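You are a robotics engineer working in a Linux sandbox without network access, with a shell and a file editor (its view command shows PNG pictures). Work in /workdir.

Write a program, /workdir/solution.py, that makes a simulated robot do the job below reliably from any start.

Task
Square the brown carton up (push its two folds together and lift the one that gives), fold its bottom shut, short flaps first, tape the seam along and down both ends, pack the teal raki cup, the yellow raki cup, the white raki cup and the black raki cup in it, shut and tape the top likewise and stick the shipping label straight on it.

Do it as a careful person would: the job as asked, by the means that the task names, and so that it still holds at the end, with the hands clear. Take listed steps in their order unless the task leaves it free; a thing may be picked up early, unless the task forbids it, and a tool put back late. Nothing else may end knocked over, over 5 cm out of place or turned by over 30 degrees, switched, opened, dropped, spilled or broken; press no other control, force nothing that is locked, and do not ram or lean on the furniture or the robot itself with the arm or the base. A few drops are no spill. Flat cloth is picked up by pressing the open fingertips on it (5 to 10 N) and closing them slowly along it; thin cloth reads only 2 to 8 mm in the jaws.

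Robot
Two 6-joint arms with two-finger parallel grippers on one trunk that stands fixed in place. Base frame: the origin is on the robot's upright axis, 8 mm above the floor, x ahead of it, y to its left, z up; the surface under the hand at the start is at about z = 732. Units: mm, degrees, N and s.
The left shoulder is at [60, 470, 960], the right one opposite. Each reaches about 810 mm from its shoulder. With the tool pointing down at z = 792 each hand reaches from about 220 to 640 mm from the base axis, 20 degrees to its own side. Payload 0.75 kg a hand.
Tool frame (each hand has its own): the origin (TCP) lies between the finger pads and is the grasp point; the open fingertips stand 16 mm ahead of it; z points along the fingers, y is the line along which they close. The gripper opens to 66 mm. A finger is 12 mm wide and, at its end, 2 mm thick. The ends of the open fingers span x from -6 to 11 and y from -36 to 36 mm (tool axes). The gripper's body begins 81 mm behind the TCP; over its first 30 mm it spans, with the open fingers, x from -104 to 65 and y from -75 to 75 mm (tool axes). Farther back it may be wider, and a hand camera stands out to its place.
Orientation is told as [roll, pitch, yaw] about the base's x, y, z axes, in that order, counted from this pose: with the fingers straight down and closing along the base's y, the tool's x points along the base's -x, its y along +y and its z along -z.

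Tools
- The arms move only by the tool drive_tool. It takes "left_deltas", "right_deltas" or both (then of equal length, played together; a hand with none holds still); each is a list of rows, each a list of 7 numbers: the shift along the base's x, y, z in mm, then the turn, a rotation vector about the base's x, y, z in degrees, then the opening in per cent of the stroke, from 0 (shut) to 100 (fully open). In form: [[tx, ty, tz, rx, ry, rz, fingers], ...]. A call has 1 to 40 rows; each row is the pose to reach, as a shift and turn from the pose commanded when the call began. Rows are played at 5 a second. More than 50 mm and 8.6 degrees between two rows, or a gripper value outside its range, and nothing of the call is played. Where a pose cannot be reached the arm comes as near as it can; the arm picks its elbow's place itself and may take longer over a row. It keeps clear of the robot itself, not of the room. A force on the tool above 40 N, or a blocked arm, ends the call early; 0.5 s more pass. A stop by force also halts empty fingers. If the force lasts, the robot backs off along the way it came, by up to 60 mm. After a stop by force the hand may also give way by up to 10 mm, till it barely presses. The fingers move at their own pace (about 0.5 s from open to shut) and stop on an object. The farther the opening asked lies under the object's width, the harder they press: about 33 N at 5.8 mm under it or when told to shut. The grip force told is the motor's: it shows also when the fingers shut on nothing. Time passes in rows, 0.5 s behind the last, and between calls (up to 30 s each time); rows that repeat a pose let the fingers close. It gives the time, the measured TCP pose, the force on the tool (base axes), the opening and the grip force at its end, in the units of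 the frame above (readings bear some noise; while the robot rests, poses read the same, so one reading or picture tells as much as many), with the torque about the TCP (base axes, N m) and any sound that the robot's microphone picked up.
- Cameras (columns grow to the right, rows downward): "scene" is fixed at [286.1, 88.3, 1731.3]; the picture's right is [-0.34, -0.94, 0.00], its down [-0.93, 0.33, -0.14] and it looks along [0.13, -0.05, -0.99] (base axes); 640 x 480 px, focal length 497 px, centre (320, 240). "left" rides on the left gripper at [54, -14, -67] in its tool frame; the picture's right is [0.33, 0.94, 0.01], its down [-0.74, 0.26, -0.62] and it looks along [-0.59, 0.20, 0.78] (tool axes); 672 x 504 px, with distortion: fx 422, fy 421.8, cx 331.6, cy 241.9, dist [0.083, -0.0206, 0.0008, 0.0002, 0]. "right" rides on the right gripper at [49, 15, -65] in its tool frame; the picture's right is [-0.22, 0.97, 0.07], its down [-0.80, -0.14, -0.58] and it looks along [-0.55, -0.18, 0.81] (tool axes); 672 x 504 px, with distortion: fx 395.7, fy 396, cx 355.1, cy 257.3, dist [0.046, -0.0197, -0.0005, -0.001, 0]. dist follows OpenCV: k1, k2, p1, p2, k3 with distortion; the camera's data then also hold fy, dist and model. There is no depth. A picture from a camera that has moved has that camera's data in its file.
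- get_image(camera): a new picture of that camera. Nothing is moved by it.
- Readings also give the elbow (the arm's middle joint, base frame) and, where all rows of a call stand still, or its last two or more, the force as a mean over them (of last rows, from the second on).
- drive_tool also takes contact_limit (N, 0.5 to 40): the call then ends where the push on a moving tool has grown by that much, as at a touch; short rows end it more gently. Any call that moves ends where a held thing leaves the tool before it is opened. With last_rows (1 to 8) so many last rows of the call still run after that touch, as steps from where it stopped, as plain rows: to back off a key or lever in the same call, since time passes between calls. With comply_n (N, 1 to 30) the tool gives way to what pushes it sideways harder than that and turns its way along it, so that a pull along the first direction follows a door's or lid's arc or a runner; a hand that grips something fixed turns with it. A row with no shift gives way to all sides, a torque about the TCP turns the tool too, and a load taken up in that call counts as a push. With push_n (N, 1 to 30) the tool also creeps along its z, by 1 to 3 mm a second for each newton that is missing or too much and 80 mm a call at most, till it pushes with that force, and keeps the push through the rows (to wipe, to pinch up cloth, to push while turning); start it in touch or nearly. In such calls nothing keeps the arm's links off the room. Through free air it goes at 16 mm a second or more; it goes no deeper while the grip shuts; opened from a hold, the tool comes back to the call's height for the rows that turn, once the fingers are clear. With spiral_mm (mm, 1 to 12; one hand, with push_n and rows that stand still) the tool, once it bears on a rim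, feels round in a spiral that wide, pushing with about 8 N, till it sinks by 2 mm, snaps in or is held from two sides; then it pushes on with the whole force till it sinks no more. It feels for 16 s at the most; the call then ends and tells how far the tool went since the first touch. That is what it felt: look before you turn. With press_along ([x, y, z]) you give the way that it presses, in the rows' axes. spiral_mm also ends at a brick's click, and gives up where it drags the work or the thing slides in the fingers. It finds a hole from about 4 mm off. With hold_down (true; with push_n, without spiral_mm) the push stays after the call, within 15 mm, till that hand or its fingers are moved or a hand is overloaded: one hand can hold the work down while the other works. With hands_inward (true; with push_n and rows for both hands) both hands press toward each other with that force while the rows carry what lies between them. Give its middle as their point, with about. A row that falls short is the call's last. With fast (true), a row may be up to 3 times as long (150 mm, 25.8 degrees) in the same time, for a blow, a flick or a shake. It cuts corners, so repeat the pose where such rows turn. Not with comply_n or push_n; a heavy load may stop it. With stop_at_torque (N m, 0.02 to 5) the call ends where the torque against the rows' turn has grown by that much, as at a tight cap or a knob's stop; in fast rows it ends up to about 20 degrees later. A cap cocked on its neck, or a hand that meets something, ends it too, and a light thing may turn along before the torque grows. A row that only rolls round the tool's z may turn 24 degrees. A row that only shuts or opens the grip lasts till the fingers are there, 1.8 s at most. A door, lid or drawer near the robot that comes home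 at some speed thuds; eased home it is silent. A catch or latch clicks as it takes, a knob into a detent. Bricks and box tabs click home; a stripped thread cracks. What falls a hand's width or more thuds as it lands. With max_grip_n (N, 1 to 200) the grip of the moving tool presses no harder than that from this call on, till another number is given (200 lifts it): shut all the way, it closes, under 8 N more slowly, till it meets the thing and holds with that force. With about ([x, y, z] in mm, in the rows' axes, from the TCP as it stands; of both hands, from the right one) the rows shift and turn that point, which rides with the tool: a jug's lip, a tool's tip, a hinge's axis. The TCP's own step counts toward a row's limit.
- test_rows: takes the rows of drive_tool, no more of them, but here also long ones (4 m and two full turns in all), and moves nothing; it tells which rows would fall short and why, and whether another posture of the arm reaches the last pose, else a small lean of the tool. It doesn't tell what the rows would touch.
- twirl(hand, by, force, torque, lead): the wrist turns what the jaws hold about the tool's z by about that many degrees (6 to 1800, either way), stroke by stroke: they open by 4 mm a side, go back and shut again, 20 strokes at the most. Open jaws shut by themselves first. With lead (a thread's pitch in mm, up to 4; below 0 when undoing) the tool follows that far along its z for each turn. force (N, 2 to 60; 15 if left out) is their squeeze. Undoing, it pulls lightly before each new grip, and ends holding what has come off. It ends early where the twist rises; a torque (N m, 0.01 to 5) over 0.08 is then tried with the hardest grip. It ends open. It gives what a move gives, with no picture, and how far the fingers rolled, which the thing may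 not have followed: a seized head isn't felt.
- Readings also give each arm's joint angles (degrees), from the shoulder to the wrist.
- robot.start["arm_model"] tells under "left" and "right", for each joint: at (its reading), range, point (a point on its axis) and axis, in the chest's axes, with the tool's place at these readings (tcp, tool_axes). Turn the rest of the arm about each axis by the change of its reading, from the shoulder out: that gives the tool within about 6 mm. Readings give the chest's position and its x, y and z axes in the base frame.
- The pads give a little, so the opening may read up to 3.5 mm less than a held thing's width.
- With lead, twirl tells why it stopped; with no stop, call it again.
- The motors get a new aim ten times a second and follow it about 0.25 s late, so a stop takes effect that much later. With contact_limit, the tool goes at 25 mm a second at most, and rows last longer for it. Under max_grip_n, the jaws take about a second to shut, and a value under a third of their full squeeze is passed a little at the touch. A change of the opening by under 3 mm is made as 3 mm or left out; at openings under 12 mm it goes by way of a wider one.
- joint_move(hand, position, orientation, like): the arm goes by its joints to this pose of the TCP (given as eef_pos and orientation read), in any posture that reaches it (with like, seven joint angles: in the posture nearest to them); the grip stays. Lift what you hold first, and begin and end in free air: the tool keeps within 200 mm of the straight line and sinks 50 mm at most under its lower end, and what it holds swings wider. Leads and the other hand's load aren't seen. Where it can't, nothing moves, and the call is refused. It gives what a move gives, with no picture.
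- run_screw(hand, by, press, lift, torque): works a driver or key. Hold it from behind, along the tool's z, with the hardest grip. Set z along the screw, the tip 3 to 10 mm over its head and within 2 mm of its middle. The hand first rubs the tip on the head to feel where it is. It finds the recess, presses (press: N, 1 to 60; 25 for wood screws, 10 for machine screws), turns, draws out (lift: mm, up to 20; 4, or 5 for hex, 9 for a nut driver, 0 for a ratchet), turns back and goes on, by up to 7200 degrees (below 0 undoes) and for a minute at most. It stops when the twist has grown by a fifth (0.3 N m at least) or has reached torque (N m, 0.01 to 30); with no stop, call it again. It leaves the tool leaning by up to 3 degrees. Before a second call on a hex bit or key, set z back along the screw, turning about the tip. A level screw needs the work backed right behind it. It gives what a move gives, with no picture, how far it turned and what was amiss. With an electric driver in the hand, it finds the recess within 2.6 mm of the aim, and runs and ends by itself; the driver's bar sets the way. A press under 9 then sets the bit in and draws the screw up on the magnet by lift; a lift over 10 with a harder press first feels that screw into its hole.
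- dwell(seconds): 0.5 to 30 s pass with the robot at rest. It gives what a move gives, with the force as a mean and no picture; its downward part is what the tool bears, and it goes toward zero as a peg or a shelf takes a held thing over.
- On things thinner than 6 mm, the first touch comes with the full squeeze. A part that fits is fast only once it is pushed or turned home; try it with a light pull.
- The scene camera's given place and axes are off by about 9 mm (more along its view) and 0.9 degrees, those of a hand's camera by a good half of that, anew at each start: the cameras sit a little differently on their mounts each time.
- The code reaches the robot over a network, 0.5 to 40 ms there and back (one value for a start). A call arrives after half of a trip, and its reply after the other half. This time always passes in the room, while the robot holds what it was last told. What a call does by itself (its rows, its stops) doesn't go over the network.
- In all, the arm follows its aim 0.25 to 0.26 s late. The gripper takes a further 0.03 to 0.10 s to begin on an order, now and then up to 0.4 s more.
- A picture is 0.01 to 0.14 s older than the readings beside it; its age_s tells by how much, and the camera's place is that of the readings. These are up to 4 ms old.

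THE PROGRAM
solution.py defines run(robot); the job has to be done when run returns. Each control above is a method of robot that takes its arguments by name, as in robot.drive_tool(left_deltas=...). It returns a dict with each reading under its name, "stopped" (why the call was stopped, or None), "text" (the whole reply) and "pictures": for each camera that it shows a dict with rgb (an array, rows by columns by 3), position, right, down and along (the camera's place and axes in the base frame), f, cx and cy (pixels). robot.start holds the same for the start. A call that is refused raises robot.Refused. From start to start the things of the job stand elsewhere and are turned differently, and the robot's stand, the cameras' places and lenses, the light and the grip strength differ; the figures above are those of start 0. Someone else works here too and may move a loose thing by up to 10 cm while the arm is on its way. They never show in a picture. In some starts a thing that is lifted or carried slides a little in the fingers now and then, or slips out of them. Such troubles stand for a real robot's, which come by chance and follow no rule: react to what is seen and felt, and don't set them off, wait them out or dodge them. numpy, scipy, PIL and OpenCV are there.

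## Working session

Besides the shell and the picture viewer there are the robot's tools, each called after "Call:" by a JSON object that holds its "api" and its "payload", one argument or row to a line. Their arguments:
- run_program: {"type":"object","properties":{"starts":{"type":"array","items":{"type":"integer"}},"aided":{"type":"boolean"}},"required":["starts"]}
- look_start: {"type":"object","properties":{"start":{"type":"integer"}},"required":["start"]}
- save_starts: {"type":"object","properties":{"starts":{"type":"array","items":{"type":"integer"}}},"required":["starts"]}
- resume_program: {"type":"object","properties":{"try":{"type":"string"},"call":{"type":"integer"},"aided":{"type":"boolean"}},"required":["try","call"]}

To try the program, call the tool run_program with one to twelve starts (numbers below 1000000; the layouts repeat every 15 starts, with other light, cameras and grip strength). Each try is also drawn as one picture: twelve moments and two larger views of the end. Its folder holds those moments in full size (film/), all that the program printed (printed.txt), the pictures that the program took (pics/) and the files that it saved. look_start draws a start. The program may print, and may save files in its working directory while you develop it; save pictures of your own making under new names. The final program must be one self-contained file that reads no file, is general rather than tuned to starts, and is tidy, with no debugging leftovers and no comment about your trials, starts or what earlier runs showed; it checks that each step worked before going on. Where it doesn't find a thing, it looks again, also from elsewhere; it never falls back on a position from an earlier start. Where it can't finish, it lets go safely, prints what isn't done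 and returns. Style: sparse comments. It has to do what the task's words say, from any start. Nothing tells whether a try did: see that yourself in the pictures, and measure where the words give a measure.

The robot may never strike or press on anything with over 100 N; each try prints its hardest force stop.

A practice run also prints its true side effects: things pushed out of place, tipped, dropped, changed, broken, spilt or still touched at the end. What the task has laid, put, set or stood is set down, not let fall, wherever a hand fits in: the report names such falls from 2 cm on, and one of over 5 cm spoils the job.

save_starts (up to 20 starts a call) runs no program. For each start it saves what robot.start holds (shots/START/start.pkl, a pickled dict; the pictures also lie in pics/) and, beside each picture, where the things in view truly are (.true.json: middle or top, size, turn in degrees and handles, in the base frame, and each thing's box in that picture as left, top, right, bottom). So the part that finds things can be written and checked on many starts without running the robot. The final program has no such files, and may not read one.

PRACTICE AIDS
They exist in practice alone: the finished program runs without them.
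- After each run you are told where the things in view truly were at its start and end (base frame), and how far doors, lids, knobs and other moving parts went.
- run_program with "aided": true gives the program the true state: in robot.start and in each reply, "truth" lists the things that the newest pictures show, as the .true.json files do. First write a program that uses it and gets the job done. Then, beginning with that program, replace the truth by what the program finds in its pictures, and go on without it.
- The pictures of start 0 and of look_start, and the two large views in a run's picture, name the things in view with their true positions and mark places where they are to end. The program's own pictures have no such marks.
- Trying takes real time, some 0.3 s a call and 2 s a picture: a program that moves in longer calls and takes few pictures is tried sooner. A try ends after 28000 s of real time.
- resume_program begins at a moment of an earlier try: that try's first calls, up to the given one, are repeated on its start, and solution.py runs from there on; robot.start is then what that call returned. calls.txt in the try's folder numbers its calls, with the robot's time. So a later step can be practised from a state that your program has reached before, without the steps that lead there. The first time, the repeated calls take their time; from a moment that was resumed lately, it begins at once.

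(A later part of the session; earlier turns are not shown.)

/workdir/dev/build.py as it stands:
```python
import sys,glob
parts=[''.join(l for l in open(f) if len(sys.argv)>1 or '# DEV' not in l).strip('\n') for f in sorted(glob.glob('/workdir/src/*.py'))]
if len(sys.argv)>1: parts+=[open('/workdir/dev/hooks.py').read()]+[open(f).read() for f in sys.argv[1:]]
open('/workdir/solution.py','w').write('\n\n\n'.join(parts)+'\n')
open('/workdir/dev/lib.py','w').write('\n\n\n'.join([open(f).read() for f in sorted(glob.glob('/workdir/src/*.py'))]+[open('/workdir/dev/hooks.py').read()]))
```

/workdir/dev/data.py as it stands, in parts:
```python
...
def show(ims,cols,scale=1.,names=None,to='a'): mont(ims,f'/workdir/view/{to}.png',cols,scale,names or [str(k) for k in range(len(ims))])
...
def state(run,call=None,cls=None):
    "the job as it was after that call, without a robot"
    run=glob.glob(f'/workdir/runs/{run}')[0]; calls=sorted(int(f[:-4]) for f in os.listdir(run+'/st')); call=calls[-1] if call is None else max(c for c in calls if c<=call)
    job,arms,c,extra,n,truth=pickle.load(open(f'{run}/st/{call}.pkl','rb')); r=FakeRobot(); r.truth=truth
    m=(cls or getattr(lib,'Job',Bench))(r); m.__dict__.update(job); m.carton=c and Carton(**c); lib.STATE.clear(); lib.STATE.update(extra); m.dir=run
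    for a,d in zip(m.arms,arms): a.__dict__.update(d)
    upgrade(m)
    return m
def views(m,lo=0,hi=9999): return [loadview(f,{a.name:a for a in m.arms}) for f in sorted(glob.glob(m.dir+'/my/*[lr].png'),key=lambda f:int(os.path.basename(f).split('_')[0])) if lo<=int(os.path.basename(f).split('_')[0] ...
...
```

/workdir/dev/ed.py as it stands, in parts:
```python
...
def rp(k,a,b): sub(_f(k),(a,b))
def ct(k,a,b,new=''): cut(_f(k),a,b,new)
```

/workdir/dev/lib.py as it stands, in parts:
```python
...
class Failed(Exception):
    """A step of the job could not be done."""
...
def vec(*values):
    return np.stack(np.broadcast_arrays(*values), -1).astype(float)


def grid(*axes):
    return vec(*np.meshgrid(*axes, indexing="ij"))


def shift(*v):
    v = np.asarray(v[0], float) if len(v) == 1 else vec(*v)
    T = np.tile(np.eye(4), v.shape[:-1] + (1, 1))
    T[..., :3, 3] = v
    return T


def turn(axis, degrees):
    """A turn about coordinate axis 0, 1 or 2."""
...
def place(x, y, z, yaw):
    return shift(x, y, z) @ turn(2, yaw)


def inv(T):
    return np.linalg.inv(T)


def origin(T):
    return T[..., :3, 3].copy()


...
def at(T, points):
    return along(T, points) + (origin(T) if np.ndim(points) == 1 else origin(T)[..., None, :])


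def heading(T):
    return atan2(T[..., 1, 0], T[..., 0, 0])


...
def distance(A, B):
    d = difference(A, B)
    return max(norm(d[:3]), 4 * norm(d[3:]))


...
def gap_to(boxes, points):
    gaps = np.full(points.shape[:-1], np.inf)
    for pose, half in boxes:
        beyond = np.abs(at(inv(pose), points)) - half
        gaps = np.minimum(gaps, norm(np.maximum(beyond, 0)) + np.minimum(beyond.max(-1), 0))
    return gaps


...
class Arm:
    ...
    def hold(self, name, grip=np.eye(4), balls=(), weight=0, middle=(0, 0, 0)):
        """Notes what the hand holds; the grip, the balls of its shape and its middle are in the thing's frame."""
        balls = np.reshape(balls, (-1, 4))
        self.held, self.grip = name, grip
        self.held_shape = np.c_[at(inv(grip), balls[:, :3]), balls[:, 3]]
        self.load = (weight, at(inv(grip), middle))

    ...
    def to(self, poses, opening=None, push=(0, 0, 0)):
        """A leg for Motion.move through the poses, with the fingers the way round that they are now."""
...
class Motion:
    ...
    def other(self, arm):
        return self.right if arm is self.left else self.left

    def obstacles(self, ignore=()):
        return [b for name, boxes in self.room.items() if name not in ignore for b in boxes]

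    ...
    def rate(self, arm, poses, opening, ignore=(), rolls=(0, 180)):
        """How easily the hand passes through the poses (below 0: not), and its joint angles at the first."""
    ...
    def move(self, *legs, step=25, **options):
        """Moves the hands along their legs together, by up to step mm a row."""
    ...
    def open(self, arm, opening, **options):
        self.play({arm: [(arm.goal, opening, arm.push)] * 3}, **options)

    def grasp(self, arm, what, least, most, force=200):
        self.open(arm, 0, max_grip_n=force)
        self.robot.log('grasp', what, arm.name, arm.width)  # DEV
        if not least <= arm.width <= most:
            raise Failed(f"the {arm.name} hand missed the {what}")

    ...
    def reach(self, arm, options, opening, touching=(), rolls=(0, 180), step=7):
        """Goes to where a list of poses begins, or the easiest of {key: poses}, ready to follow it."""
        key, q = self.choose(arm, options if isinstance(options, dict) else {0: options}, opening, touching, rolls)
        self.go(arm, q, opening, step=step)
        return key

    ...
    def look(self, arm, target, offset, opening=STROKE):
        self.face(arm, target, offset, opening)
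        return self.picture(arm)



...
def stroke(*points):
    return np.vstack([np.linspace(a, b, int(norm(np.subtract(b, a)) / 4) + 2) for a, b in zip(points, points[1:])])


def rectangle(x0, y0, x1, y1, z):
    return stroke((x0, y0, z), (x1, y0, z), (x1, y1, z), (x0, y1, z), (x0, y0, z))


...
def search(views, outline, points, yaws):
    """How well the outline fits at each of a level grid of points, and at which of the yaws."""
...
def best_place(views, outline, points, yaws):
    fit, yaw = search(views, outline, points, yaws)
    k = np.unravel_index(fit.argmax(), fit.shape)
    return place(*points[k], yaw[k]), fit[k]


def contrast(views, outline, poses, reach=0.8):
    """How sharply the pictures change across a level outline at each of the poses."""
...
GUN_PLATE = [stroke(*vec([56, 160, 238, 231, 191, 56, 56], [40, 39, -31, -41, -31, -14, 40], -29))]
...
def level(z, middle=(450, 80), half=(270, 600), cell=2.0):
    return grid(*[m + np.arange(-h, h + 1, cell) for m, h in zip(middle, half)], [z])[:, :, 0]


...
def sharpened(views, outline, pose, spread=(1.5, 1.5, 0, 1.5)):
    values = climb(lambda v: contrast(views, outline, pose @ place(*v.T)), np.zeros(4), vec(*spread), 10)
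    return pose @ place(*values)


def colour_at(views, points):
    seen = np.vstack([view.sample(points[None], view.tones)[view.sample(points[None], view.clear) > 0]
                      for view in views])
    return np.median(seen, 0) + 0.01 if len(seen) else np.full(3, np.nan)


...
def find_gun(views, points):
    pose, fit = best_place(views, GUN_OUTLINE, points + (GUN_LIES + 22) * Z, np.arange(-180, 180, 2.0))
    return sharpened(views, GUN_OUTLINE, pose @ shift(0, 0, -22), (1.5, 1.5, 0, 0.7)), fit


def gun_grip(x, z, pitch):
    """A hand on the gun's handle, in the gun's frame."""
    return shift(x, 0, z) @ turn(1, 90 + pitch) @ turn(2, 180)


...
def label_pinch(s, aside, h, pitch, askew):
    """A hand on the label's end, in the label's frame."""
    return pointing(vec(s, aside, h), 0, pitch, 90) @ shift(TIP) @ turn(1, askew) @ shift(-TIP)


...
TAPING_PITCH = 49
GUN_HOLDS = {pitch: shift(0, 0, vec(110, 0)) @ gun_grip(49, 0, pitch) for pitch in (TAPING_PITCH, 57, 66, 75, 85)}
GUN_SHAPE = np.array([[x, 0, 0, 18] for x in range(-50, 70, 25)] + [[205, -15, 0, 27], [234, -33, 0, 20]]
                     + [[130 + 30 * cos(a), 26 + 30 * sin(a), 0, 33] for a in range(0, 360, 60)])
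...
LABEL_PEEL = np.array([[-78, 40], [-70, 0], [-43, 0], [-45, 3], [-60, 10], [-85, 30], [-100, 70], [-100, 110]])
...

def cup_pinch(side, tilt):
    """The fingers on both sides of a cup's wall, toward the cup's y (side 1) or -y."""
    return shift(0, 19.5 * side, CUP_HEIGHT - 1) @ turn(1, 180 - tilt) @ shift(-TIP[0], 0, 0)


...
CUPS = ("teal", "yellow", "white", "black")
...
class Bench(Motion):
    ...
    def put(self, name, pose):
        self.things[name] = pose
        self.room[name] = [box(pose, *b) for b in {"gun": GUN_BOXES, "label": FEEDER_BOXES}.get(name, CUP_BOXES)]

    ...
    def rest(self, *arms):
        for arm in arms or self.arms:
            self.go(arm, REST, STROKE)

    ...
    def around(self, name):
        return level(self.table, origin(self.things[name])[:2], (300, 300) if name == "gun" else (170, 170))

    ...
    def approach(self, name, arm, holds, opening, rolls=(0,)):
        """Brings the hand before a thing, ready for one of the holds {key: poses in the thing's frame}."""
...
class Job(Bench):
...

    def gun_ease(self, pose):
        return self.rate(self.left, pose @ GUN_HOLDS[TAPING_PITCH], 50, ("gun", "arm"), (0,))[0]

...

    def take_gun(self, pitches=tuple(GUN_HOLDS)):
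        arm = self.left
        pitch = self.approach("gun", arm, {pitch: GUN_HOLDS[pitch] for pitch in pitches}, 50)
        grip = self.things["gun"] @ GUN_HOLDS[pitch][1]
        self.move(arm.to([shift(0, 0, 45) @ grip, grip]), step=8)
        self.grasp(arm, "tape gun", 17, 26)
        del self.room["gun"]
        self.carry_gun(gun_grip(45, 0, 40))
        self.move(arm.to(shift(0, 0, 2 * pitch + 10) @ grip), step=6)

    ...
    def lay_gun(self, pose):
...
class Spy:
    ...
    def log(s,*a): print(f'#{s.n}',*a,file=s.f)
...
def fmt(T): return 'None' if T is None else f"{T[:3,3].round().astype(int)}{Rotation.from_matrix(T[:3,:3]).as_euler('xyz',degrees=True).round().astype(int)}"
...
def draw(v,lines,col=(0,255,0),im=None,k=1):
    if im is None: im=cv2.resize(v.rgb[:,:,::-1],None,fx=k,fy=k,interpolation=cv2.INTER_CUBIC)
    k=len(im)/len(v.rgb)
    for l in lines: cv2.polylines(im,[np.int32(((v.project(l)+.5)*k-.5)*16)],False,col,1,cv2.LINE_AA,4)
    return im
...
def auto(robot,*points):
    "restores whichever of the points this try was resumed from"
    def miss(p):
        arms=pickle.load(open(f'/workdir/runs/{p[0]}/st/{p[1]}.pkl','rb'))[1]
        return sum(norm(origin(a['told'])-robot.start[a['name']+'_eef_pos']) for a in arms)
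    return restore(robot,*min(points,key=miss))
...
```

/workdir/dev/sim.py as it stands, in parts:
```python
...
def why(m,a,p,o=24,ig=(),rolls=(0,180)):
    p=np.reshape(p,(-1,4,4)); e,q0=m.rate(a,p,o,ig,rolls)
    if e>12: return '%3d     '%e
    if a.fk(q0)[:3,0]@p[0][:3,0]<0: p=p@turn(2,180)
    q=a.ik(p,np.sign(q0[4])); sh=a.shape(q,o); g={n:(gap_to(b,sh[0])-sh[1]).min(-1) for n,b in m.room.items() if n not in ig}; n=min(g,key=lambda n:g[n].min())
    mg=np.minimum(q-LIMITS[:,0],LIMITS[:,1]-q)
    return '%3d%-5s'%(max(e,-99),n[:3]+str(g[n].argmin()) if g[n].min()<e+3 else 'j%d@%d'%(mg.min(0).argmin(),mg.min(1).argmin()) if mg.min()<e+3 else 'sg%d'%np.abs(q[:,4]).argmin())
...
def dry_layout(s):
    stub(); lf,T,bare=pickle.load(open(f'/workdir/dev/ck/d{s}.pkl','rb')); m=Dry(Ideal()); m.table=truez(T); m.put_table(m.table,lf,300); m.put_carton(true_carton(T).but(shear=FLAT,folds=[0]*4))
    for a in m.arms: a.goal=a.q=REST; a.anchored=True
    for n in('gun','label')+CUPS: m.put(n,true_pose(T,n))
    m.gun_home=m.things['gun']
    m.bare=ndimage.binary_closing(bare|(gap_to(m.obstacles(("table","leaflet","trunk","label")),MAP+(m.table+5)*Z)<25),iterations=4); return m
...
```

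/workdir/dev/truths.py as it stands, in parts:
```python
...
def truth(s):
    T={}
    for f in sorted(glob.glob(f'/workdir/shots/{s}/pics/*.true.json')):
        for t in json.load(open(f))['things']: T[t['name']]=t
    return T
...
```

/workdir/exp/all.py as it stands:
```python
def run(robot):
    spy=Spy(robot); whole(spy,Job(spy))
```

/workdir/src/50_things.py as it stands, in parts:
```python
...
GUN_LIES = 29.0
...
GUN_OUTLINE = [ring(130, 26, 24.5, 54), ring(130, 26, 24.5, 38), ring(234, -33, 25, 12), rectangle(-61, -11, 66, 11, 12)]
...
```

```bash
cd /workdir; ./p <<'E'
from sim import *
for s,x,y in((5,272,351),(6,382,439),(8,386,562),(11,372,404),(13,385,530)):
    m=dry_layout(s); g=m.things['gun']; h=heading(g); m.put('gun',place(x,y,g[2,3],h))
    print(s,origin(g)[:2],round(h),[why(m,m.left,m.things['gun']@H,50,('gun',),(0,)) for H in GUN_HOLDS.values()],'more',[why(m,m.left,m.things['gun']@shift(0,0,vec(110,0))@gun_grip(49,0,p),50,('gun',),(0,)) for p in(95,105)],'roll',[why(m,m.left,m.things['gun']@H,50,('gun',),(180,)) for H in GUN_HOLDS.values()])
for s,x,y in((0,384,-232),(0,357,-238),(1,554,-80),(11,579,-72)):
    m=dry_layout(s); g=m.things['label']; h=heading(g); m.put('label',place(x,y,g[2,3],h)); S,H=LABEL_PEEL.T
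    for n in CUPS+('carton',): del m.room[n]
    print(s,origin(g)[:2],round(h),[why(m,m.right,m.things['label']@label_pinch(S,0,H,p,a),24,('label',)) for a in(0,15,25,-15,-25) for p in(20,34)])
E
cat /tmp/c.txt /tmp/d.txt | cut -c1-200
```

```text
5 [307.1 401.2] -32 ['-12tru1 ', '-44sg0  ', '-42sg1  ', ' -3tru1 ', ' -2j5@0 '] more [' -3j5@1 ', ' -3j5@1 '] roll ['  0sg0  ', '-44sg0  ', '-42sg1  ', '  2sg1  ', ' 12     ']
6 [412.  498.2] -6 ['-56sg0  ', '-78sg1  ', ' -4j5@0 ', ' -4j5@0 ', ' -4j5@0 '] more [' -4j5@1 ', ' -4j5@1 '] roll ['-56sg0  ', '-78sg1  ', ' -1sg1  ', ' 12     ', ' 12     ']
8 [382.7 499.5] 16 ['-99sg0  ', '-99sg1  ', ' -4j5@0 ', ' -4j5@0 ', ' -4j5@0 '] more [' -4j5@1 ', ' -4j5@1 '] roll ['-99sg0  ', '-99sg1  ', '  0sg1  ', ' 12     ', ' 12     ']
11 [404.8 458.3] -14 [' -5sg0  ', '-38sg0  ', ' -2j5@0 ', ' -2j5@0 ', ' -3j5@0 '] more [' -3j5@1 ', ' -3j5@1 '] roll [' -5sg0  ', '-38sg0  ', ' -2sg1  ', ' 11tab1 ', ' 12     ']
13 [405.6 442. ] 13 [' -6sg0  ', '-21sg1  ', ' -1j5@0 ', ' -1j5@0 ', ' -2j5@0 '] more [' -3j5@1 ', ' -3j5@1 '] roll [' -6sg0  ', '-21sg1  ', ' -1sg1  ', ' 12     ', ' 12     ']
0 [ 425. -184.] -12 ['-10tru1 ', ' -6tru5 ', '-11tru1 ', ' -6tru5 ', '-11tru1 ', ' -7tru5 ', ' -9tru1 ', ' -5tru5 ', ' -6tru1 ', ' -5tru5 ']
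0 [ 425. -184.] -12 ['-12tru5 ', '-11tru1 ', '-13tru5 ', '-11tru1 ', '-13tru5 ', '-11tru1 ', '-12tru5 ', '-10tru1 ', '-12tru5 ', ' -9tru1 ']
1 [ 581. -146.] -23 ['  5j1@2 ', ' 10j1@2 ', ' 15     ', ' 15     ', ' 15     ', ' 15     ', '-16j1@1 ', '-11j1@1 ', '-16j1@1 ', '-12j1@1 ']
11 [ 521. -149.] -18 ['  7j1@2 ', ' 11j1@2 ', ' 15     ', ' 15     ', ' 15     ', ' 15     ', '-15j1@1 ', '-10j1@1 ', '-15j1@1 ', '-11j1@1 ']
1 0 survey carton [524. 262.] {'leaflet': 11, 'gun': 9} the flat carton does not go where it can be opened ['set_up', 'square', 'make_room', 'drag']
```

```bash
cd /workdir; cat > exp/x.py <<'E'
def run(robot):
    spy,m=auto(robot,('118_start118',348)); m.left.hold(None); m.rest(); m.look(m.right,vec(521,-183,m.table),vec(-100,-80,300)); m.look(m.right,vec(521,-183,m.table),vec(-200,-150,150))
E
python dev/build.py exp/x.py
```

```text
(no output)
```

Call:
{"api": "resume_program", "payload": {
  "try": "118_start118",
  "call": 348,
  "aided": true
}}

```text
start 118: the program ran to its end; ended at 837 s after 10 calls; force stops 0; side effects: none; picture: runs/119_start118/film.png
truly, at the start (base frame, mm): brown carton middle [476.0, 282.0, 746.0], turned -79.0 degrees; teal raki cup middle [432.0, -302.0, 770.0], turned 134.0 degrees; brown carton inside top [437.0, 274.0, 818.0], turned -79.0 degrees; yellow raki cup middle [517.0, 2.0, 770.0], turned -104.0 degrees; white raki cup middle [355.0, -33.0, 770.0], turned -45.0 degrees; black raki cup middle [342.0, 139.0, 770.0], turned 177.0 degrees; shipping label middle [603.0, -181.0, 820.0], turned -103.0 degrees; brown carton left bottom flap middle [395.0, 291.0, 752.0], turned to 0.0 degrees (shut 90.0, open 0.0); brown carton front bottom flap middle [396.0, 266.0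, 746.0], turned to -0.0 degrees (shut 90.0, open 0.0); brown carton left wall middle [471.0, 306.0, 752.0], turned to 2.0 degrees (shut 90.0, open 0.0); brown carton back bottom flap middle [423.0, 129.0, 755.0], turned to 0.0 degrees (shut 90.0, open 0.0); brown carton right bottom flap middle [432.0, 105.0, 749.0], turned to -0.0 degrees (shut 90.0, open 0.0); brown carton back wall middle [503.0, 145.0, 755.0], turned to 178.0 degrees (shut 90.0, open 0.0); brown carton left top flap middle [547.0, 322.0, 752.0], turned to 0.0 degrees (shut 90.0, open 0.0); brown carton front top flap middle [555.0, 298.0, 746.0], turned to -0.0 degrees (shut 90.0, open 0.0); brown carton back top flap middle [583.0, 160.0, 755.0], turned to 0.0 degrees (shut 90.0, open 0.0)
truly, at the end (base frame, mm): brown carton middle [354.0, 164.0, 861.0], turned -129.0 degrees; teal raki cup middle [432.0, -302.0, 770.0], turned 134.0 degrees; brown carton inside top [409.0, 118.0, 900.0], turned -129.0 degrees; yellow raki cup middle [556.0, -118.0, 768.0], turned -68.0 degrees; white raki cup middle [417.0, -182.0, 767.0], turned 10.0 degrees; black raki cup middle [422.0, 601.0, 770.0], turned -141.0 degrees; shipping label middle [603.0, -181.0, 820.0], turned -103.0 degrees; red tape gun middle [460.0, -111.0, 772.0], turned 121.0 degrees; label feeder middle [629.0, -187.0, 782.0], turned -103.0 degrees; clay rosette middle [448.0, 676.0, 774.0], turned -74.0 degrees; blue t-shirt middle [554.0, -578.0, 771.0], its own corners (two of the hem, then the upper outer ends) [[500.0, -602.0, 750.0], [524.0, -555.0, 746.0], [564.0, -612.0, 745.0], [550.0, -432.0, 751.0]], the middle of its top edge [593.0, -539.0, 746.0], 20% lying open; brown carton right bottom flap middle [370.0, 71.0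, 905.0], turned to 86.5 degrees (shut 90.0, open 0.0); brown carton back wall middle [465.0, 72.0, 861.0], turned to 90.1 degrees (shut 90.0, open 0.0); brown carton back top flap middle [466.0, 71.0, 780.0], turned to -3.8 degrees (shut 90.0, open 0.0); clay rosette middle [426.0, 749.0, 774.0], turned -74.0 degrees; brown carton back bottom flap middle [444.0, 89.0, 930.0], turned to 48.2 degrees (shut 90.0, open 0.0)
truly, parts that move: brown carton left bottom flap turns from 90 (shut) to 0 (open) degrees: 0 at the start, 0 to 105.1 on the way, 86.5 at the end; brown carton front bottom flap turns from 90 (shut) to 0 (open) degrees: -0 at the start, -0 to 90.3 on the way, 48.2 at the end; brown carton left wall turns from 90 (shut) to 0 (open) degrees: 2 at the start, 2 to 135 on the way, 89.9 at the end; brown carton back bottom flap turns from 90 (shut) to 0 (open) degrees: 0 at the start, -8.5 to 90.3 on the way, 48.2 at the end; brown carton right bottom flap turns from 90 (shut) to 0 (open) degrees: -0 at the start, -0.1 to 106.6 on the way, 86.5 at the end; brown carton back wall turns from 90 (shut) to 0 (open) degrees: 178 at the start, 45 to 178 on the way, 90.1 at the end; brown carton left top flap turns from 90 (shut) to 0 (open) degrees: 0 at the start, 0 to 0.4 on the way, 0.4 at the end; brown carton front top flap turns from 90 (shut) to 0 (open) degrees: -0 at the start, -1.4 to 2.8 on the way, -0.1 at the end
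```

```bash
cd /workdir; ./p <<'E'
m=state('119_start118'); V=views(m); print(m.robot.truth['red tape gun']); show([v.rgb[...,::-1] for v in V],2,1.)
E
cat /tmp/c.txt /tmp/d.txt | cut -c1-200
```

```text
{'name': 'red tape gun', 'centre': [460.0, -111.0, 772.0], 'size': [307.0, 125.0, 58.0], 'yaw': 121.0, 'tilt': 176, 'foot_top_z': [731.0, 812.0], 'handles': [[494.0, -200.0, 765.0]]}
1 0 survey carton [524. 262.] {'leaflet': 11, 'gun': 9} the flat carton does not go where it can be opened ['set_up', 'square', 'make_room', 'drag']
1 3 tape carton [476.  57.] {} the left hand has no room to work ['turn_over', 'set_up', 'lay_down', 'close_in']
1 11 tape carton [436.  -6.] {'teal': 19} the left hand has no room to work ['turn_over', 'set_up', 'lay_down', 'close_in']
4 3 tape carton [460.  71.] {'leaflet': 62} the left hand has no room to work ['turn_over', 'set_up', 'lay_down', 'close_in']
6 1 survey yellow [670. -32.] {'leaflet': 14} the right hand has no room to work ['set_up', 'square', 'make_room', 'park_cup']
11 0 survey teal [613.  25.] {'leaflet': 52, 'carton': 15} the right hand has no room to work ['set_up', 'square', 'make_room', 'park_cup']
cup0 2 of 45
```

View /workdir/view/a.png

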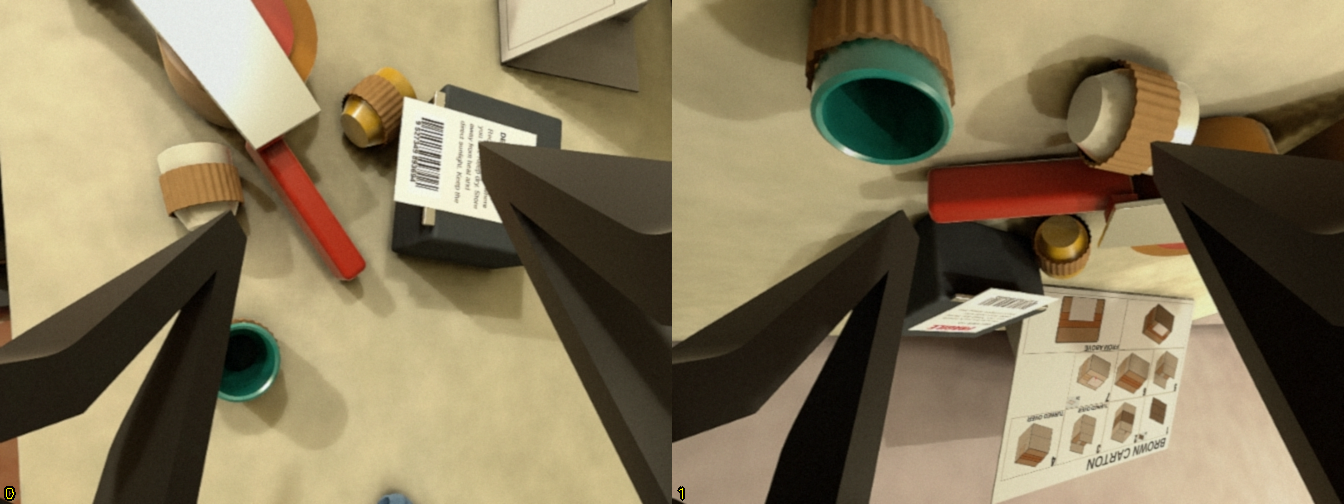

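```bash
cd /workdir; for f in $(grep -l 'left the tool' runs/09[0-9]*/out.txt runs/1*/out.txt); do echo "$f: $(grep -A3 'RETRY.*left the tool' $f | grep -E 'RETRY|spot' | sed -E 's/.*row ([0-9]+).*\[(.*)\]/row \1 \2/; s/ +/ /g; s/[0-9]{3,4}\x27//g' | cut -c1-110 | tr '\n' ';') $(grep -E 'FAILED' $f | cut -c1-60)"; done; ls -d runs/09[5-9]_* runs/1[01]*_* | wc -l
```

```text
runs/091_start32/out.txt:  #514 FAILED stopped in row 7 (right hand): the held thing le
runs/093_start32/out.txt: row 14 'data, 'cup_way, 'reach, 'go, 'play; #789 FAILED stopped in row 14 (right hand): the held thing l
runs/095_start49/out.txt: row 5 'set_up, 'square, 'make_room, 'park_cup, 'take_cup, 'move, 'play;#141 spot teal 2 [ 316 -231 733][0 0 0] 0.55 [-3. 0.4 0.3 0. ];row 7 'tape, 'take_gun, 'move, 'play;#417 spot gun 2 [322 347 762][ 0 0 14] 0.42 [ 0.6 -0. 0.3 0.2];#422 spot gun 1 [322 347 762][ 0 0 15] 0.23 [ 0.4 -0.7 0.3 0.6];row 6 'pack, 'take_cup, 'move, 'play;#762 spot black 2 [ 492 -217 733][0 0 0] 0.5 [-2.7 1.6 0.3 0. ];#767 spot black 1 [ 494 -217 733][0 0 0] 0.39 [-1. 1.7 0.3 0. ]; 
runs/096_start54/out.txt: row 9 'tape, 'take_gun, 'move, 'play;#681 spot gun 2 [341 440 768][ 0 0 -16] 0.42 [ 0.5 1.3 0.4 -0.7];#686 spot gun 1 [341 440 768][ 0 0 -15] 0.3 [ 0.4 0.8 0.4 -0.4]; 
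runs/099_start63/out.txt: row 4 'tape, 'lay_gun, 'reach, 'go, 'play;#750 spot gun 2 [383 377 769][ 0 0 -5] 0.41 [-3.7 1.1 -0.2 0.3];#755 spot gun 1 [383 377 769][ 0 0 -4] 0.27 [-3.7 0.9 -0.2 0.6]; 
runs/099_start72/out.txt: row 3 'set_up, 'square, 'make_room, 'park_cup, 'cup_way, 'reach, 'go, 'play;#139 spot yellow 2 [ 419 -129 733][0 0 0] 0.22 [-4.6 1.5 11.4 0. ];row 5 'tape, 'present_gun, 'reach, 'go, 'play;#487 spot gun 2 [474 305 762][ 0 0 46] 0.33 [-1.1 1.4 0.4 -0.3];#492 spot gun 1 [475 304 762][ 0 0 46] 0.25 [-0.5 0.8 0.4 -0. ];row 24 'tape, 'lay_gun, 'reach, 'go, 'play;#578 spot gun 2 [538 297 762][ 0 0 98] 0.39 [ 0.8 -0.2 0.4 0.3];#583 spot gun 1 [538 296 762][ 0 0 98] 0.26 [ 0.6 -0.8 0.4 0.4]; 
runs/103_start83/out.txt: row 5 'set_up, 'square, 'make_room, 'park_cup, 'cup_way, 'reach, 'go, 'play;#158 spot yellow 2 [395 -85 747][0 0 0] 0.2 [ -0.5 -28.4 10.1 0. ]; 
runs/106_start92/out.txt: row 4 'tape, 'present_gun, 'reach, 'go, 'play;#763 spot gun 2 [291 570 761][0 0 1] 0.35 [ 3.7 1.9 -0.2 0.1];#767 spot gun 1 [290 568 761][0 0 1] 0.18 [ 3.1 -0.4 -0.2 0.1]; 
runs/106_start93/out.txt: row 12 'tape, 'present_gun, 'take_gun, 'move, 'play;#664 spot gun 2 [375 356 769][0 0 9] 0.28 [-3.6 1.6 -0.2 -0. ];#669 spot gun 1 [375 355 769][ 0 0 10] 0.29 [-3.6 0.6 -0.2 0.8]; 
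runs/106_start94/out.txt: row 8 'tape, 'present_gun, 'take_gun, 'move, 'play;#642 spot gun 2 [371 356 761][ 0 0 27] 0.43 [-0.4 1.7 0.3 -0.5];#647 spot gun 1 [372 355 761][ 0 0 27] 0.29 [ 0.1 0.6 0.3 -0.1]; #663 FAILED the left hand has no room to work
runs/113_start94/out.txt: row 9 'tape, 'present_gun, 'take_gun, 'move, 'play;#783 spot gun 2 [362 335 761][ 0 0 27] 0.42 [0.3 0.4 0.3 0.4];#788 spot gun 1 [362 334 761][ 0 0 28] 0.3 [ 0.1 -0.8 0.3 0.6]; #851 FAILED the roller does not get over the carton's edge
runs/116_start109/out.txt: row 23 'set_up, 'square, 'make_room, 'park_gun, 'take_gun, 'move, 'play;#189 spot gun 2 [292 357 761][ 0 0 -15] 0.38 [0.1 1. 0.3 0.3]; 
runs/118_start110/out.txt: row 13 'set_up, 'square, 'make_room, 'park_gun, 'take_gun, 'move, 'play;#202 spot gun 2 [278 399 770][ 0 0 -32] 0.31 [-3. 1.1 0.5 -0.3];row 13 'tape, 'present_gun, 'take_gun, 'move, 'play;#481 spot gun 2 [438 527 770][ 0 0 26] 0.43 [-5.6 1.1 0.5 0.2];#486 spot gun 1 [439 528 770][ 0 0 26] 0.27 [-5.2 1.5 0.5 0.3]; 
runs/118_start118/out.txt: row 8 'tape, 'present_gun, 'reach, 'go, 'play;#375 spot gun 2 [371 31 774][ 0 0 -65] 0.15 [-150.6 213.8 1.5 173.9];#411 spot gun 9 [ 641 -228 774][ 0 0 167] 0.2 [119.5 -45.3 1.5 45.6]; #659 FAILED the gun is not to be seen
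runs/118_start119/out.txt: row 16 'tape, 'present_gun, 'take_gun, 'move, 'play;#631 spot gun 2 [365 435 769][ 0 0 -20] 0.26 [ 1.1 -0.7 0.4 -0.1];#636 spot gun 1 [365 436 769][ 0 0 -20] 0.3 [0.3 0.3 0.4 0.5]; #899 FAILED the tape does not lie all along the seam
85
```

```bash
cd /workdir; cat /tmp/c.txt | cut -c1-200; pgrep -f tmove; cat src/10_geometry.py | sed -n 20,151p
```

```text
1 0 survey carton [524. 262.] {'leaflet': 11, 'gun': 9} the flat carton does not go where it can be opened ['set_up', 'square', 'make_room', 'drag']
1 3 tape carton [476.  57.] {} the left hand has no room to work ['turn_over', 'set_up', 'lay_down', 'close_in']
1 11 tape carton [436.  -6.] {'teal': 19} the left hand has no room to work ['turn_over', 'set_up', 'lay_down', 'close_in']
4 3 tape carton [460.  71.] {'leaflet': 62} the left hand has no room to work ['turn_over', 'set_up', 'lay_down', 'close_in']
9 3 tape carton [491.  70.] {'leaflet': 22, 'white': 68} the left hand has no room to work ['turn_over', 'set_up', 'lay_down', 'close_in']
23849
class FellShort(Failed):
    """An arm could not follow its rows."""


# ---------------------------------------------------------------- geometry

def sin(degrees):
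    return np.sin(np.radians(degrees))


def cos(degrees):
    return np.cos(np.radians(degrees))


def atan2(y, x):
    return np.degrees(np.arctan2(y, x))


def wrap(degrees, period=360):
    return (degrees + period / 2) % period - period / 2


def norm(v):
    return np.linalg.norm(v, axis=-1)


def unit(v):
    v = np.asarray(v, float)
    return v / np.maximum(norm(v), 1e-9)[..., None]


def vec(*values):
    return np.stack(np.broadcast_arrays(*values), -1).astype(float)


def grid(*axes):
    return vec(*np.meshgrid(*axes, indexing="ij"))


def shift(*v):
    v = np.asarray(v[0], float) if len(v) == 1 else vec(*v)
    T = np.tile(np.eye(4), v.shape[:-1] + (1, 1))
    T[..., :3, 3] = v
    return T


def turn(axis, degrees):
    """A turn about coordinate axis 0, 1 or 2."""
    i, j = (axis + 1) % 3, (axis + 2) % 3
    T = np.tile(np.eye(4), np.shape(degrees) + (1, 1))
    T[..., i, i] = T[..., j, j] = cos(degrees)
    T[..., j, i] = sin(degrees)
    T[..., i, j] = -T[..., j, i]
    return T


def place(x, y, z, yaw):
    return shift(x, y, z) @ turn(2, yaw)


def inv(T):
    return np.linalg.inv(T)


def origin(T):
    return T[..., :3, 3].copy()


def along(T, directions):
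    return np.asarray(directions, float) @ np.swapaxes(T[..., :3, :3], -1, -2)


def at(T, points):
    return along(T, points) + (origin(T) if np.ndim(points) == 1 else origin(T)[..., None, :])


def heading(T):
    return atan2(T[..., 1, 0], T[..., 0, 0])


def frame(point, z, x):
    """The pose at point with that z axis and its x axis as near to x as can be."""
    z = unit(z)
    x = unit(x - z * np.dot(x, z))
    T = shift(point)
    T[:3, :3] = np.c_[x, np.cross(z, x), z]
    return T


def difference(A, B):
    """The shift and the turn, in base axes, that take pose A to pose B."""
    turned = Rotation.from_matrix(B[:3, :3] @ A[:3, :3].T).as_rotvec(degrees=True)
    return np.r_[origin(B) - origin(A), turned]


def nudged(T, delta):
    out = shift(origin(T) + delta[..., :3])
    out[..., :3, :3] = Rotation.from_rotvec(delta[..., 3:], degrees=True).as_matrix() @ T[..., :3, :3]
    return out


def distance(A, B):
    d = difference(A, B)
    return max(norm(d[:3]), 4 * norm(d[3:]))


def between(A, B, count):
    return nudged(A, np.linspace(0, 1, count + 1)[1:, None] * difference(A, B))


def box(pose, low, high):
    """A box as the pose of its middle and its half sizes."""
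    return pose @ shift(np.add(low, high) / 2), np.subtract(high, low) / 2


def gap_to(boxes, points):
    gaps = np.full(points.shape[:-1], np.inf)
    for pose, half in boxes:
        beyond = np.abs(at(inv(pose), points)) - half
        gaps = np.minimum(gaps, norm(np.maximum(beyond, 0)) + np.minimum(beyond.max(-1), 0))
    return gaps


def hidden(boxes, points, eye):
    """Which of the points the boxes hide from the eye."""
    out = np.zeros(points.shape[:-1], bool)
    for pose, half in boxes:
        local = at(inv(pose), points)
        ray = at(inv(pose), eye) - local + 1e-9
        a, b = (-half - local) / ray, (half - local) / ray
        out |= np.minimum(a, b).max(-1).clip(0) < np.maximum(a, b).min(-1).clip(None, 1)
    return out
```

```bash
cd /workdir; cat /tmp/c.txt | cut -c1-200 | tail -n +6; ./p <<'E'
m=state('118_start118',410); G=STATE['g'] if 'g' in STATE else lib.STATE['g']
print(origin(G),m.table)
UNDER=[GUN_PLATE[0],rectangle(-61,-11,54,11,-14)]
FL=turn(1,-4)@turn(0,180)
def find(views,points):
    out=[at(FL,l) for l in UNDER]
    pose,fit=best_place(views,out[:1],points+58*Z,np.arange(-180,180,2.))
    pose=sharpened(views,out,pose@shift(0,0,-38),(2,2,0,1.5))
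    return pose@FL,fit,contrast(views,out,pose[None])[0],colour_at(views,at(pose@FL,stroke((-50,0,-14),(50,0,-14))))
ims=[]
for lo,hi,pts in((369,375,m.around('gun')),(376,411,level(m.table))):
    V=views(m,lo,hi); r=find(V,pts); print(len(V),fmt(r[0]),r[1:],find_gun(V,pts)[1])
    ims+=[draw(v,[at(r[0],l) for l in UNDER]) for v in (V if len(V)<3 else V[5:8])]
m2=state('119_start118'); V=views(m2); r=find(V,level(m.table)); print(fmt(r[0]),r[1:]); r=find(V[:1],level(m.table)); print(fmt(r[0]),r[1:]); ims+=[draw(V[0],[at(r[0],l) for l in UNDER])]
for s in(110,112,114,116,117,119,120,121):
    m=state(f'118_start{s}',120); V=views(m,1,37); r=find(V,level(m.table)); print(s,np.round([r[1],r[2],find_gun(V,level(m.table))[1]],2).tolist(),end=' ')
show(ims,3,.7)
E
```

```text
9 7 tape2 carton [330.  90.] {'trunk': 24} the right hand has no room to work ['stick_label', 'close_in', 'plan', 'reach']
[-1.2 -1.1  0.9] 745.4098295833884
2 [ 494 -201  765][180  -4 121] (np.float64(0.4677436387430659), np.float32(0.4271197), array([0.8, 0.2, 0.2], dtype=float32)) 0.1529516867604644
9 [ 493 -201  765][180  -4 121] (np.float64(0.4229276524217065), np.float32(0.14620811), array([0.8, 0.3, 0.2], dtype=float32)) 0.19776075881759472
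[559  -5 765][180  -4  36] (np.float64(0.26458061426960233), np.float32(0.09984652), array([1. , 1. , 0.9], dtype=float32))
[ 494 -202  765][180  -4 121] (np.float64(0.28113578688626917), np.float32(0.41656548), array([0.8, 0.3, 0.2], dtype=float32))
110 [0.26, 0.03, 0.4] 112 [0.24, 0.02, 0.31] 114 [0.28, 0.07, 0.34] 116 [0.26, 0.05, 0.41] 117 [0.26, 0.05, 0.33] 119 [0.29, 0.06, 0.47] 120 [0.24, 0.04, 0.44] 121 [0.27, 0.04, 0.42] 
```

View /workdir/view/a.png

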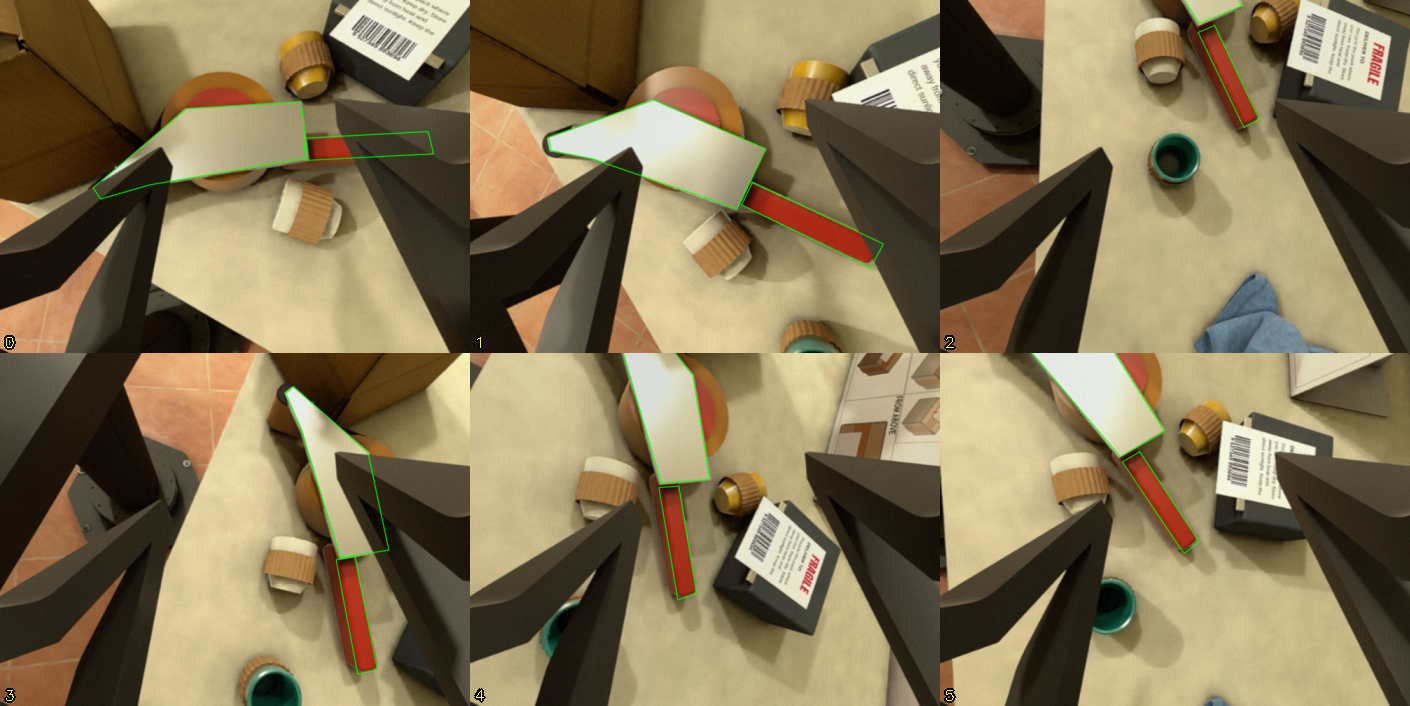

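```bash
cd /workdir; pkill -f tmove; cp -r src /tmp/src_before_fetch; python - <<'E'
import sys; sys.path.insert(0,'dev')
from ed import *
ct('50','def find_gun(','def gun_grip(','''def find_gun(views, points):
    """The gun's pose, on its plate or upside down, and how well it shows; its handle has to show red."""
    found = []
    for side, outline, height in ((shift(0, 0, GUN_LIES), GUN_OUTLINE, 51), (GUN_UPSET, GUN_PLATE, 58)):
        outline = [at(side, line) for line in outline]
        pose, fit = best_place(views, outline, points + height * Z, np.arange(-180, 180, 2.0))
        pose = sharpened(views, outline, pose @ shift(0, 0, -height), (1.5, 1.5, 0, 0.7)) @ side
        r, g, _ = colour_at(views, at(pose, stroke((-50, 0, 0), (50, 0, 0))))
        found.append((pose, fit * (r > 1.6 * g)))
    return max(found, key=lambda f: f[1])


''')
rp('50','''GUN_MIDDLE, ROLLER =''','''GUN_UPSET = shift(0, 0, 20) @ turn(1, -4) @ turn(0, 180)
GUN_MIDDLE, ROLLER =''')
E
cat dev/ed.py; sed -n '/^def find_gun/,/^def gun_grip/p' src/50_things.py | tail -5; python dev/build.py exp/all.py; ./p <<'E'
import re
for run in sorted(glob.glob('/workdir/runs/118_*')):
    o=[]
    for l in open(run+'/out.txt'):
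        w=l.split()
        if w[1:3]==['spot','gun'] and len(o)<7:
            c=int(w[0][1:]); n=int(w[3]); m=state(os.path.basename(run),c if n>9 else c-1); V=views(m,c-110,c)[-n:]
            pose,fit=find_gun(V,m.around('gun') if n<3 else level(m.table)); r,g,_=colour_at(V,at(pose,stroke((-50,0,0),(50,0,0))))
            o.append(f"{n}:{re.search(r'] (0[.][0-9]+) ',l)[1][2:]}>{fit*100:.0f}{'U'*int(pose[2,2]<0)}/{r/g:.1f}")
    print(run[-3:],*o,flush=True)
E
```

```text
def sub(p,*pairs):
    p='/workdir/'+p; s=open(p).read()
    for a,b in pairs:
        assert a in s,(p,a); s=s.replace(a,b)
    open(p,'w').write(s)
def cut(p,start,end,new=''):
    p='/workdir/'+p; s=open(p).read(); i=s.index(start); j=s.index(end,i+1) if end else len(s)
    open(p,'w').write(s[:i]+new+s[j:])
import glob as _g
def _f(k): return _g.glob(f'/workdir/src/{k}*')[0][9:]
def rp(k,a,b): sub(_f(k),(a,b))
def ct(k,a,b,new=''): cut(_f(k),a,b,new)
        found.append((pose, fit * (r > 1.6 * g)))
    return max(found, key=lambda f: f[1])


def gun_grip(x, z, pitch):
110 27:43>43/2.3 1:18>18/1.8 2:5>50/2.4 2:31>31/2.9 1:21>21/2.0 2:5>50/2.3 1:26>26/2.7
112 27:41>41/3.1 1:28>28/3.2 1:28>28/3.1 1:28>28/3.1 2:45>45/2.2 1:27>27/3.2
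114 27:39>39/3.5 1:18>18/2.1 2:47>47/2.3 1:24>24/2.8 2:48>48/2.3 1:24>24/2.6 1:24>24/2.7
116 27:42>42/3.1 1:22>22/2.0 1:3>30/3.2 1:3>30/2.6 2:41>41/3.2 1:3>30/2.9
117 27:41>41/2.7 1:27>27/2.7 1:27>27/2.8 2:43>43/2.3
118 27:37>37/2.9 1:29>29/2.4 2:15>47U/3.6 9:2>42U/3.4 2:16>54U/3.7 9:19>46U/3.6 2:16>53U/3.7
119 27:45>45/1.8 1:21>0/1.2 1:28>0/1.5 1:3>30/1.7 1:3>30/1.9 2:26>26/1.8 1:3>30/1.6
120 27:41>41/2.2 1:22>22/3.6 1:26>26/3.2
121 27:48>48/2.9 1:29>29/2.9 1:3>30/3.0 2:39>39/2.3
122 27:46>46/2.3 1:24>24/2.5 1:25>25/2.3 1:25>25/2.3 2:42>42/2.4 1:23>23/2.3
123 27:38>38/2.6 1:27>27/2.9 1:28>28/2.8 2:48>48/2.2
124 27:41>41/2.8 1:19>19/2.6 2:47>47/2.7 1:27>27/3.0 1:27>27/2.9 2:39>39/2.3
```

```bash
cd /workdir; python - <<'E'
import sys; sys.path.insert(0,'dev')
from ed import *
rp('50','fit * (r > 1.6 * g)','fit * (r > 1.5 * g)')
rp('60','''def cup_pinch(''','''def gun_lift(x, pitch):
    """In the lying gun's frame: a hand that comes to the end of its handle (two) and lifts it till it hangs."""
    return shift(vec(-35, -35, x), 0, vec(80, -4, 295)) @ turn(1, 90 + vec(pitch, pitch, 90))


def gun_swing(pitch):
    """Likewise, a hand that stands the hanging gun on its nose and swings it down on to its plate."""
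    angles = vec(90, 90, 75, 60, 45, 30, 15, 0)
    points = at(shift(246, 0, -GUN_LIES) @ turn(1, angles), [-276, 0, 25])
    points[0] += 45 * Z
    return shift(points) @ turn(1, 90 + np.interp(angles, [0, 90], [pitch, 90]))


def cup_pinch(''')
ct('80','    def gun_ease(','    def take_gun(','''    def gun_ease(self, pose, pitches=(TAPING_PITCH,)):
        return max(self.rate(self.left, pose @ GUN_HOLDS[pitch], 50, ("gun", "arm"), (0,))[0] for pitch in pitches)

    def gun_places(self, x, y, headings, busy=()):
        """Poses for the gun on the table, roomy and near ones first."""
        poses = place(*grid(x, y, [self.table + GUN_LIES], headings).reshape(-1, 4).T)
        spare = (self.spare(at(poses, GUN_SHAPE[3:, :3]), busy, ("gun",)) - GUN_SHAPE[3:, 3]).min(1)
        spare = np.minimum(spare, gap_to(self.obstacles(("table", "trunk", "gun")) + list(busy), at(poses, [-50, 0, 0])) - 18)
        worth = spare.clip(None, 20) - 0.05 * np.array([distance(pose, self.things["gun"]) for pose in poses])
        return poses[np.argsort(-worth)]

    def park_gun(self, busy):
        """Sees to it that the gun lies out of the way, and so that it can be taken for taping."""
        here = self.things["gun"]
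        if (gap_to(busy, at(here, GUN_SHAPE[:, :3])) > GUN_SHAPE[:, 3]).all() and self.gun_ease(here) > 2:
            return
        for pose in self.gun_places(range(280, 461, 20), range(300, 641, 20), range(-30, 61, 10), busy):
            if self.gun_ease(pose) > 9:
                self.take_gun()
                return self.lay_gun(pose)
        raise Failed("there is no room for the tape gun")

    def fetch_gun(self):
        """Lays a gun that is upside down or out of reach where the left hand can take it."""
        here, loose = self.things["gun"], ("gun", "table", "arm")
        lifts = {hold: self.on_plate(here) @ gun_lift(*hold) for hold in itertools.product((-35, 100, -130), (90, 65, 115))}
        arm = max(self.arms, key=lambda arm: min(max(self.rate(arm, lift, 50, loose)[0] for lift in lifts.values()), 5))
        for goal in self.gun_places(range(260, 541, 30), range(-200, 641, 30), range(-180, 180, 20)):
            if self.gun_ease(goal, GUN_HOLDS) > 5 and any(self.rate(arm, goal @ swing, 50, loose)[0] > 3 for swing in GUN_SWINGS):
                break
        else:
            raise Failed("there is no room for the tape gun")
        self.robot.log('fetch', arm.name, fmt(goal))  # DEV
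        self.rest(self.other(arm))
        hold = self.approach("gun", arm, {hold: inv(here) @ lift for hold, lift in lifts.items()}, 50, (0, 180))
        lift = self.on_plate(self.things["gun"]) @ gun_lift(*hold)
        self.move(arm.to(lift[:2]), step=8)
        self.grasp(arm, "tape gun", 17, 26, 14)
        del self.room["gun"]
        arm.hold("gun", balls=HANGING_SHAPE, weight=3)
        self.move(arm.to(lift[2]), step=10)
        self.swing_gun(arm, goal)

    def on_plate(self, gun):
        return place(*origin(gun)[:2], self.table + GUN_LIES, heading(gun))

    def swing_gun(self, arm, pose):
        swings = dict(enumerate(pose @ GUN_SWINGS))
        swing = swings[self.reach(arm, {k: swing[:1] for k, swing in swings.items()}, 0, ("table",), step=3)]
        self.move(arm.to(swing), step=8)
        arm.hold(None)
        self.put("gun", pose)
        self.open(arm, 50)
        self.move(arm.to(shift(0, 0, 80) @ swing[-1]), step=10)

''')
E
```

```text
(no output)
```

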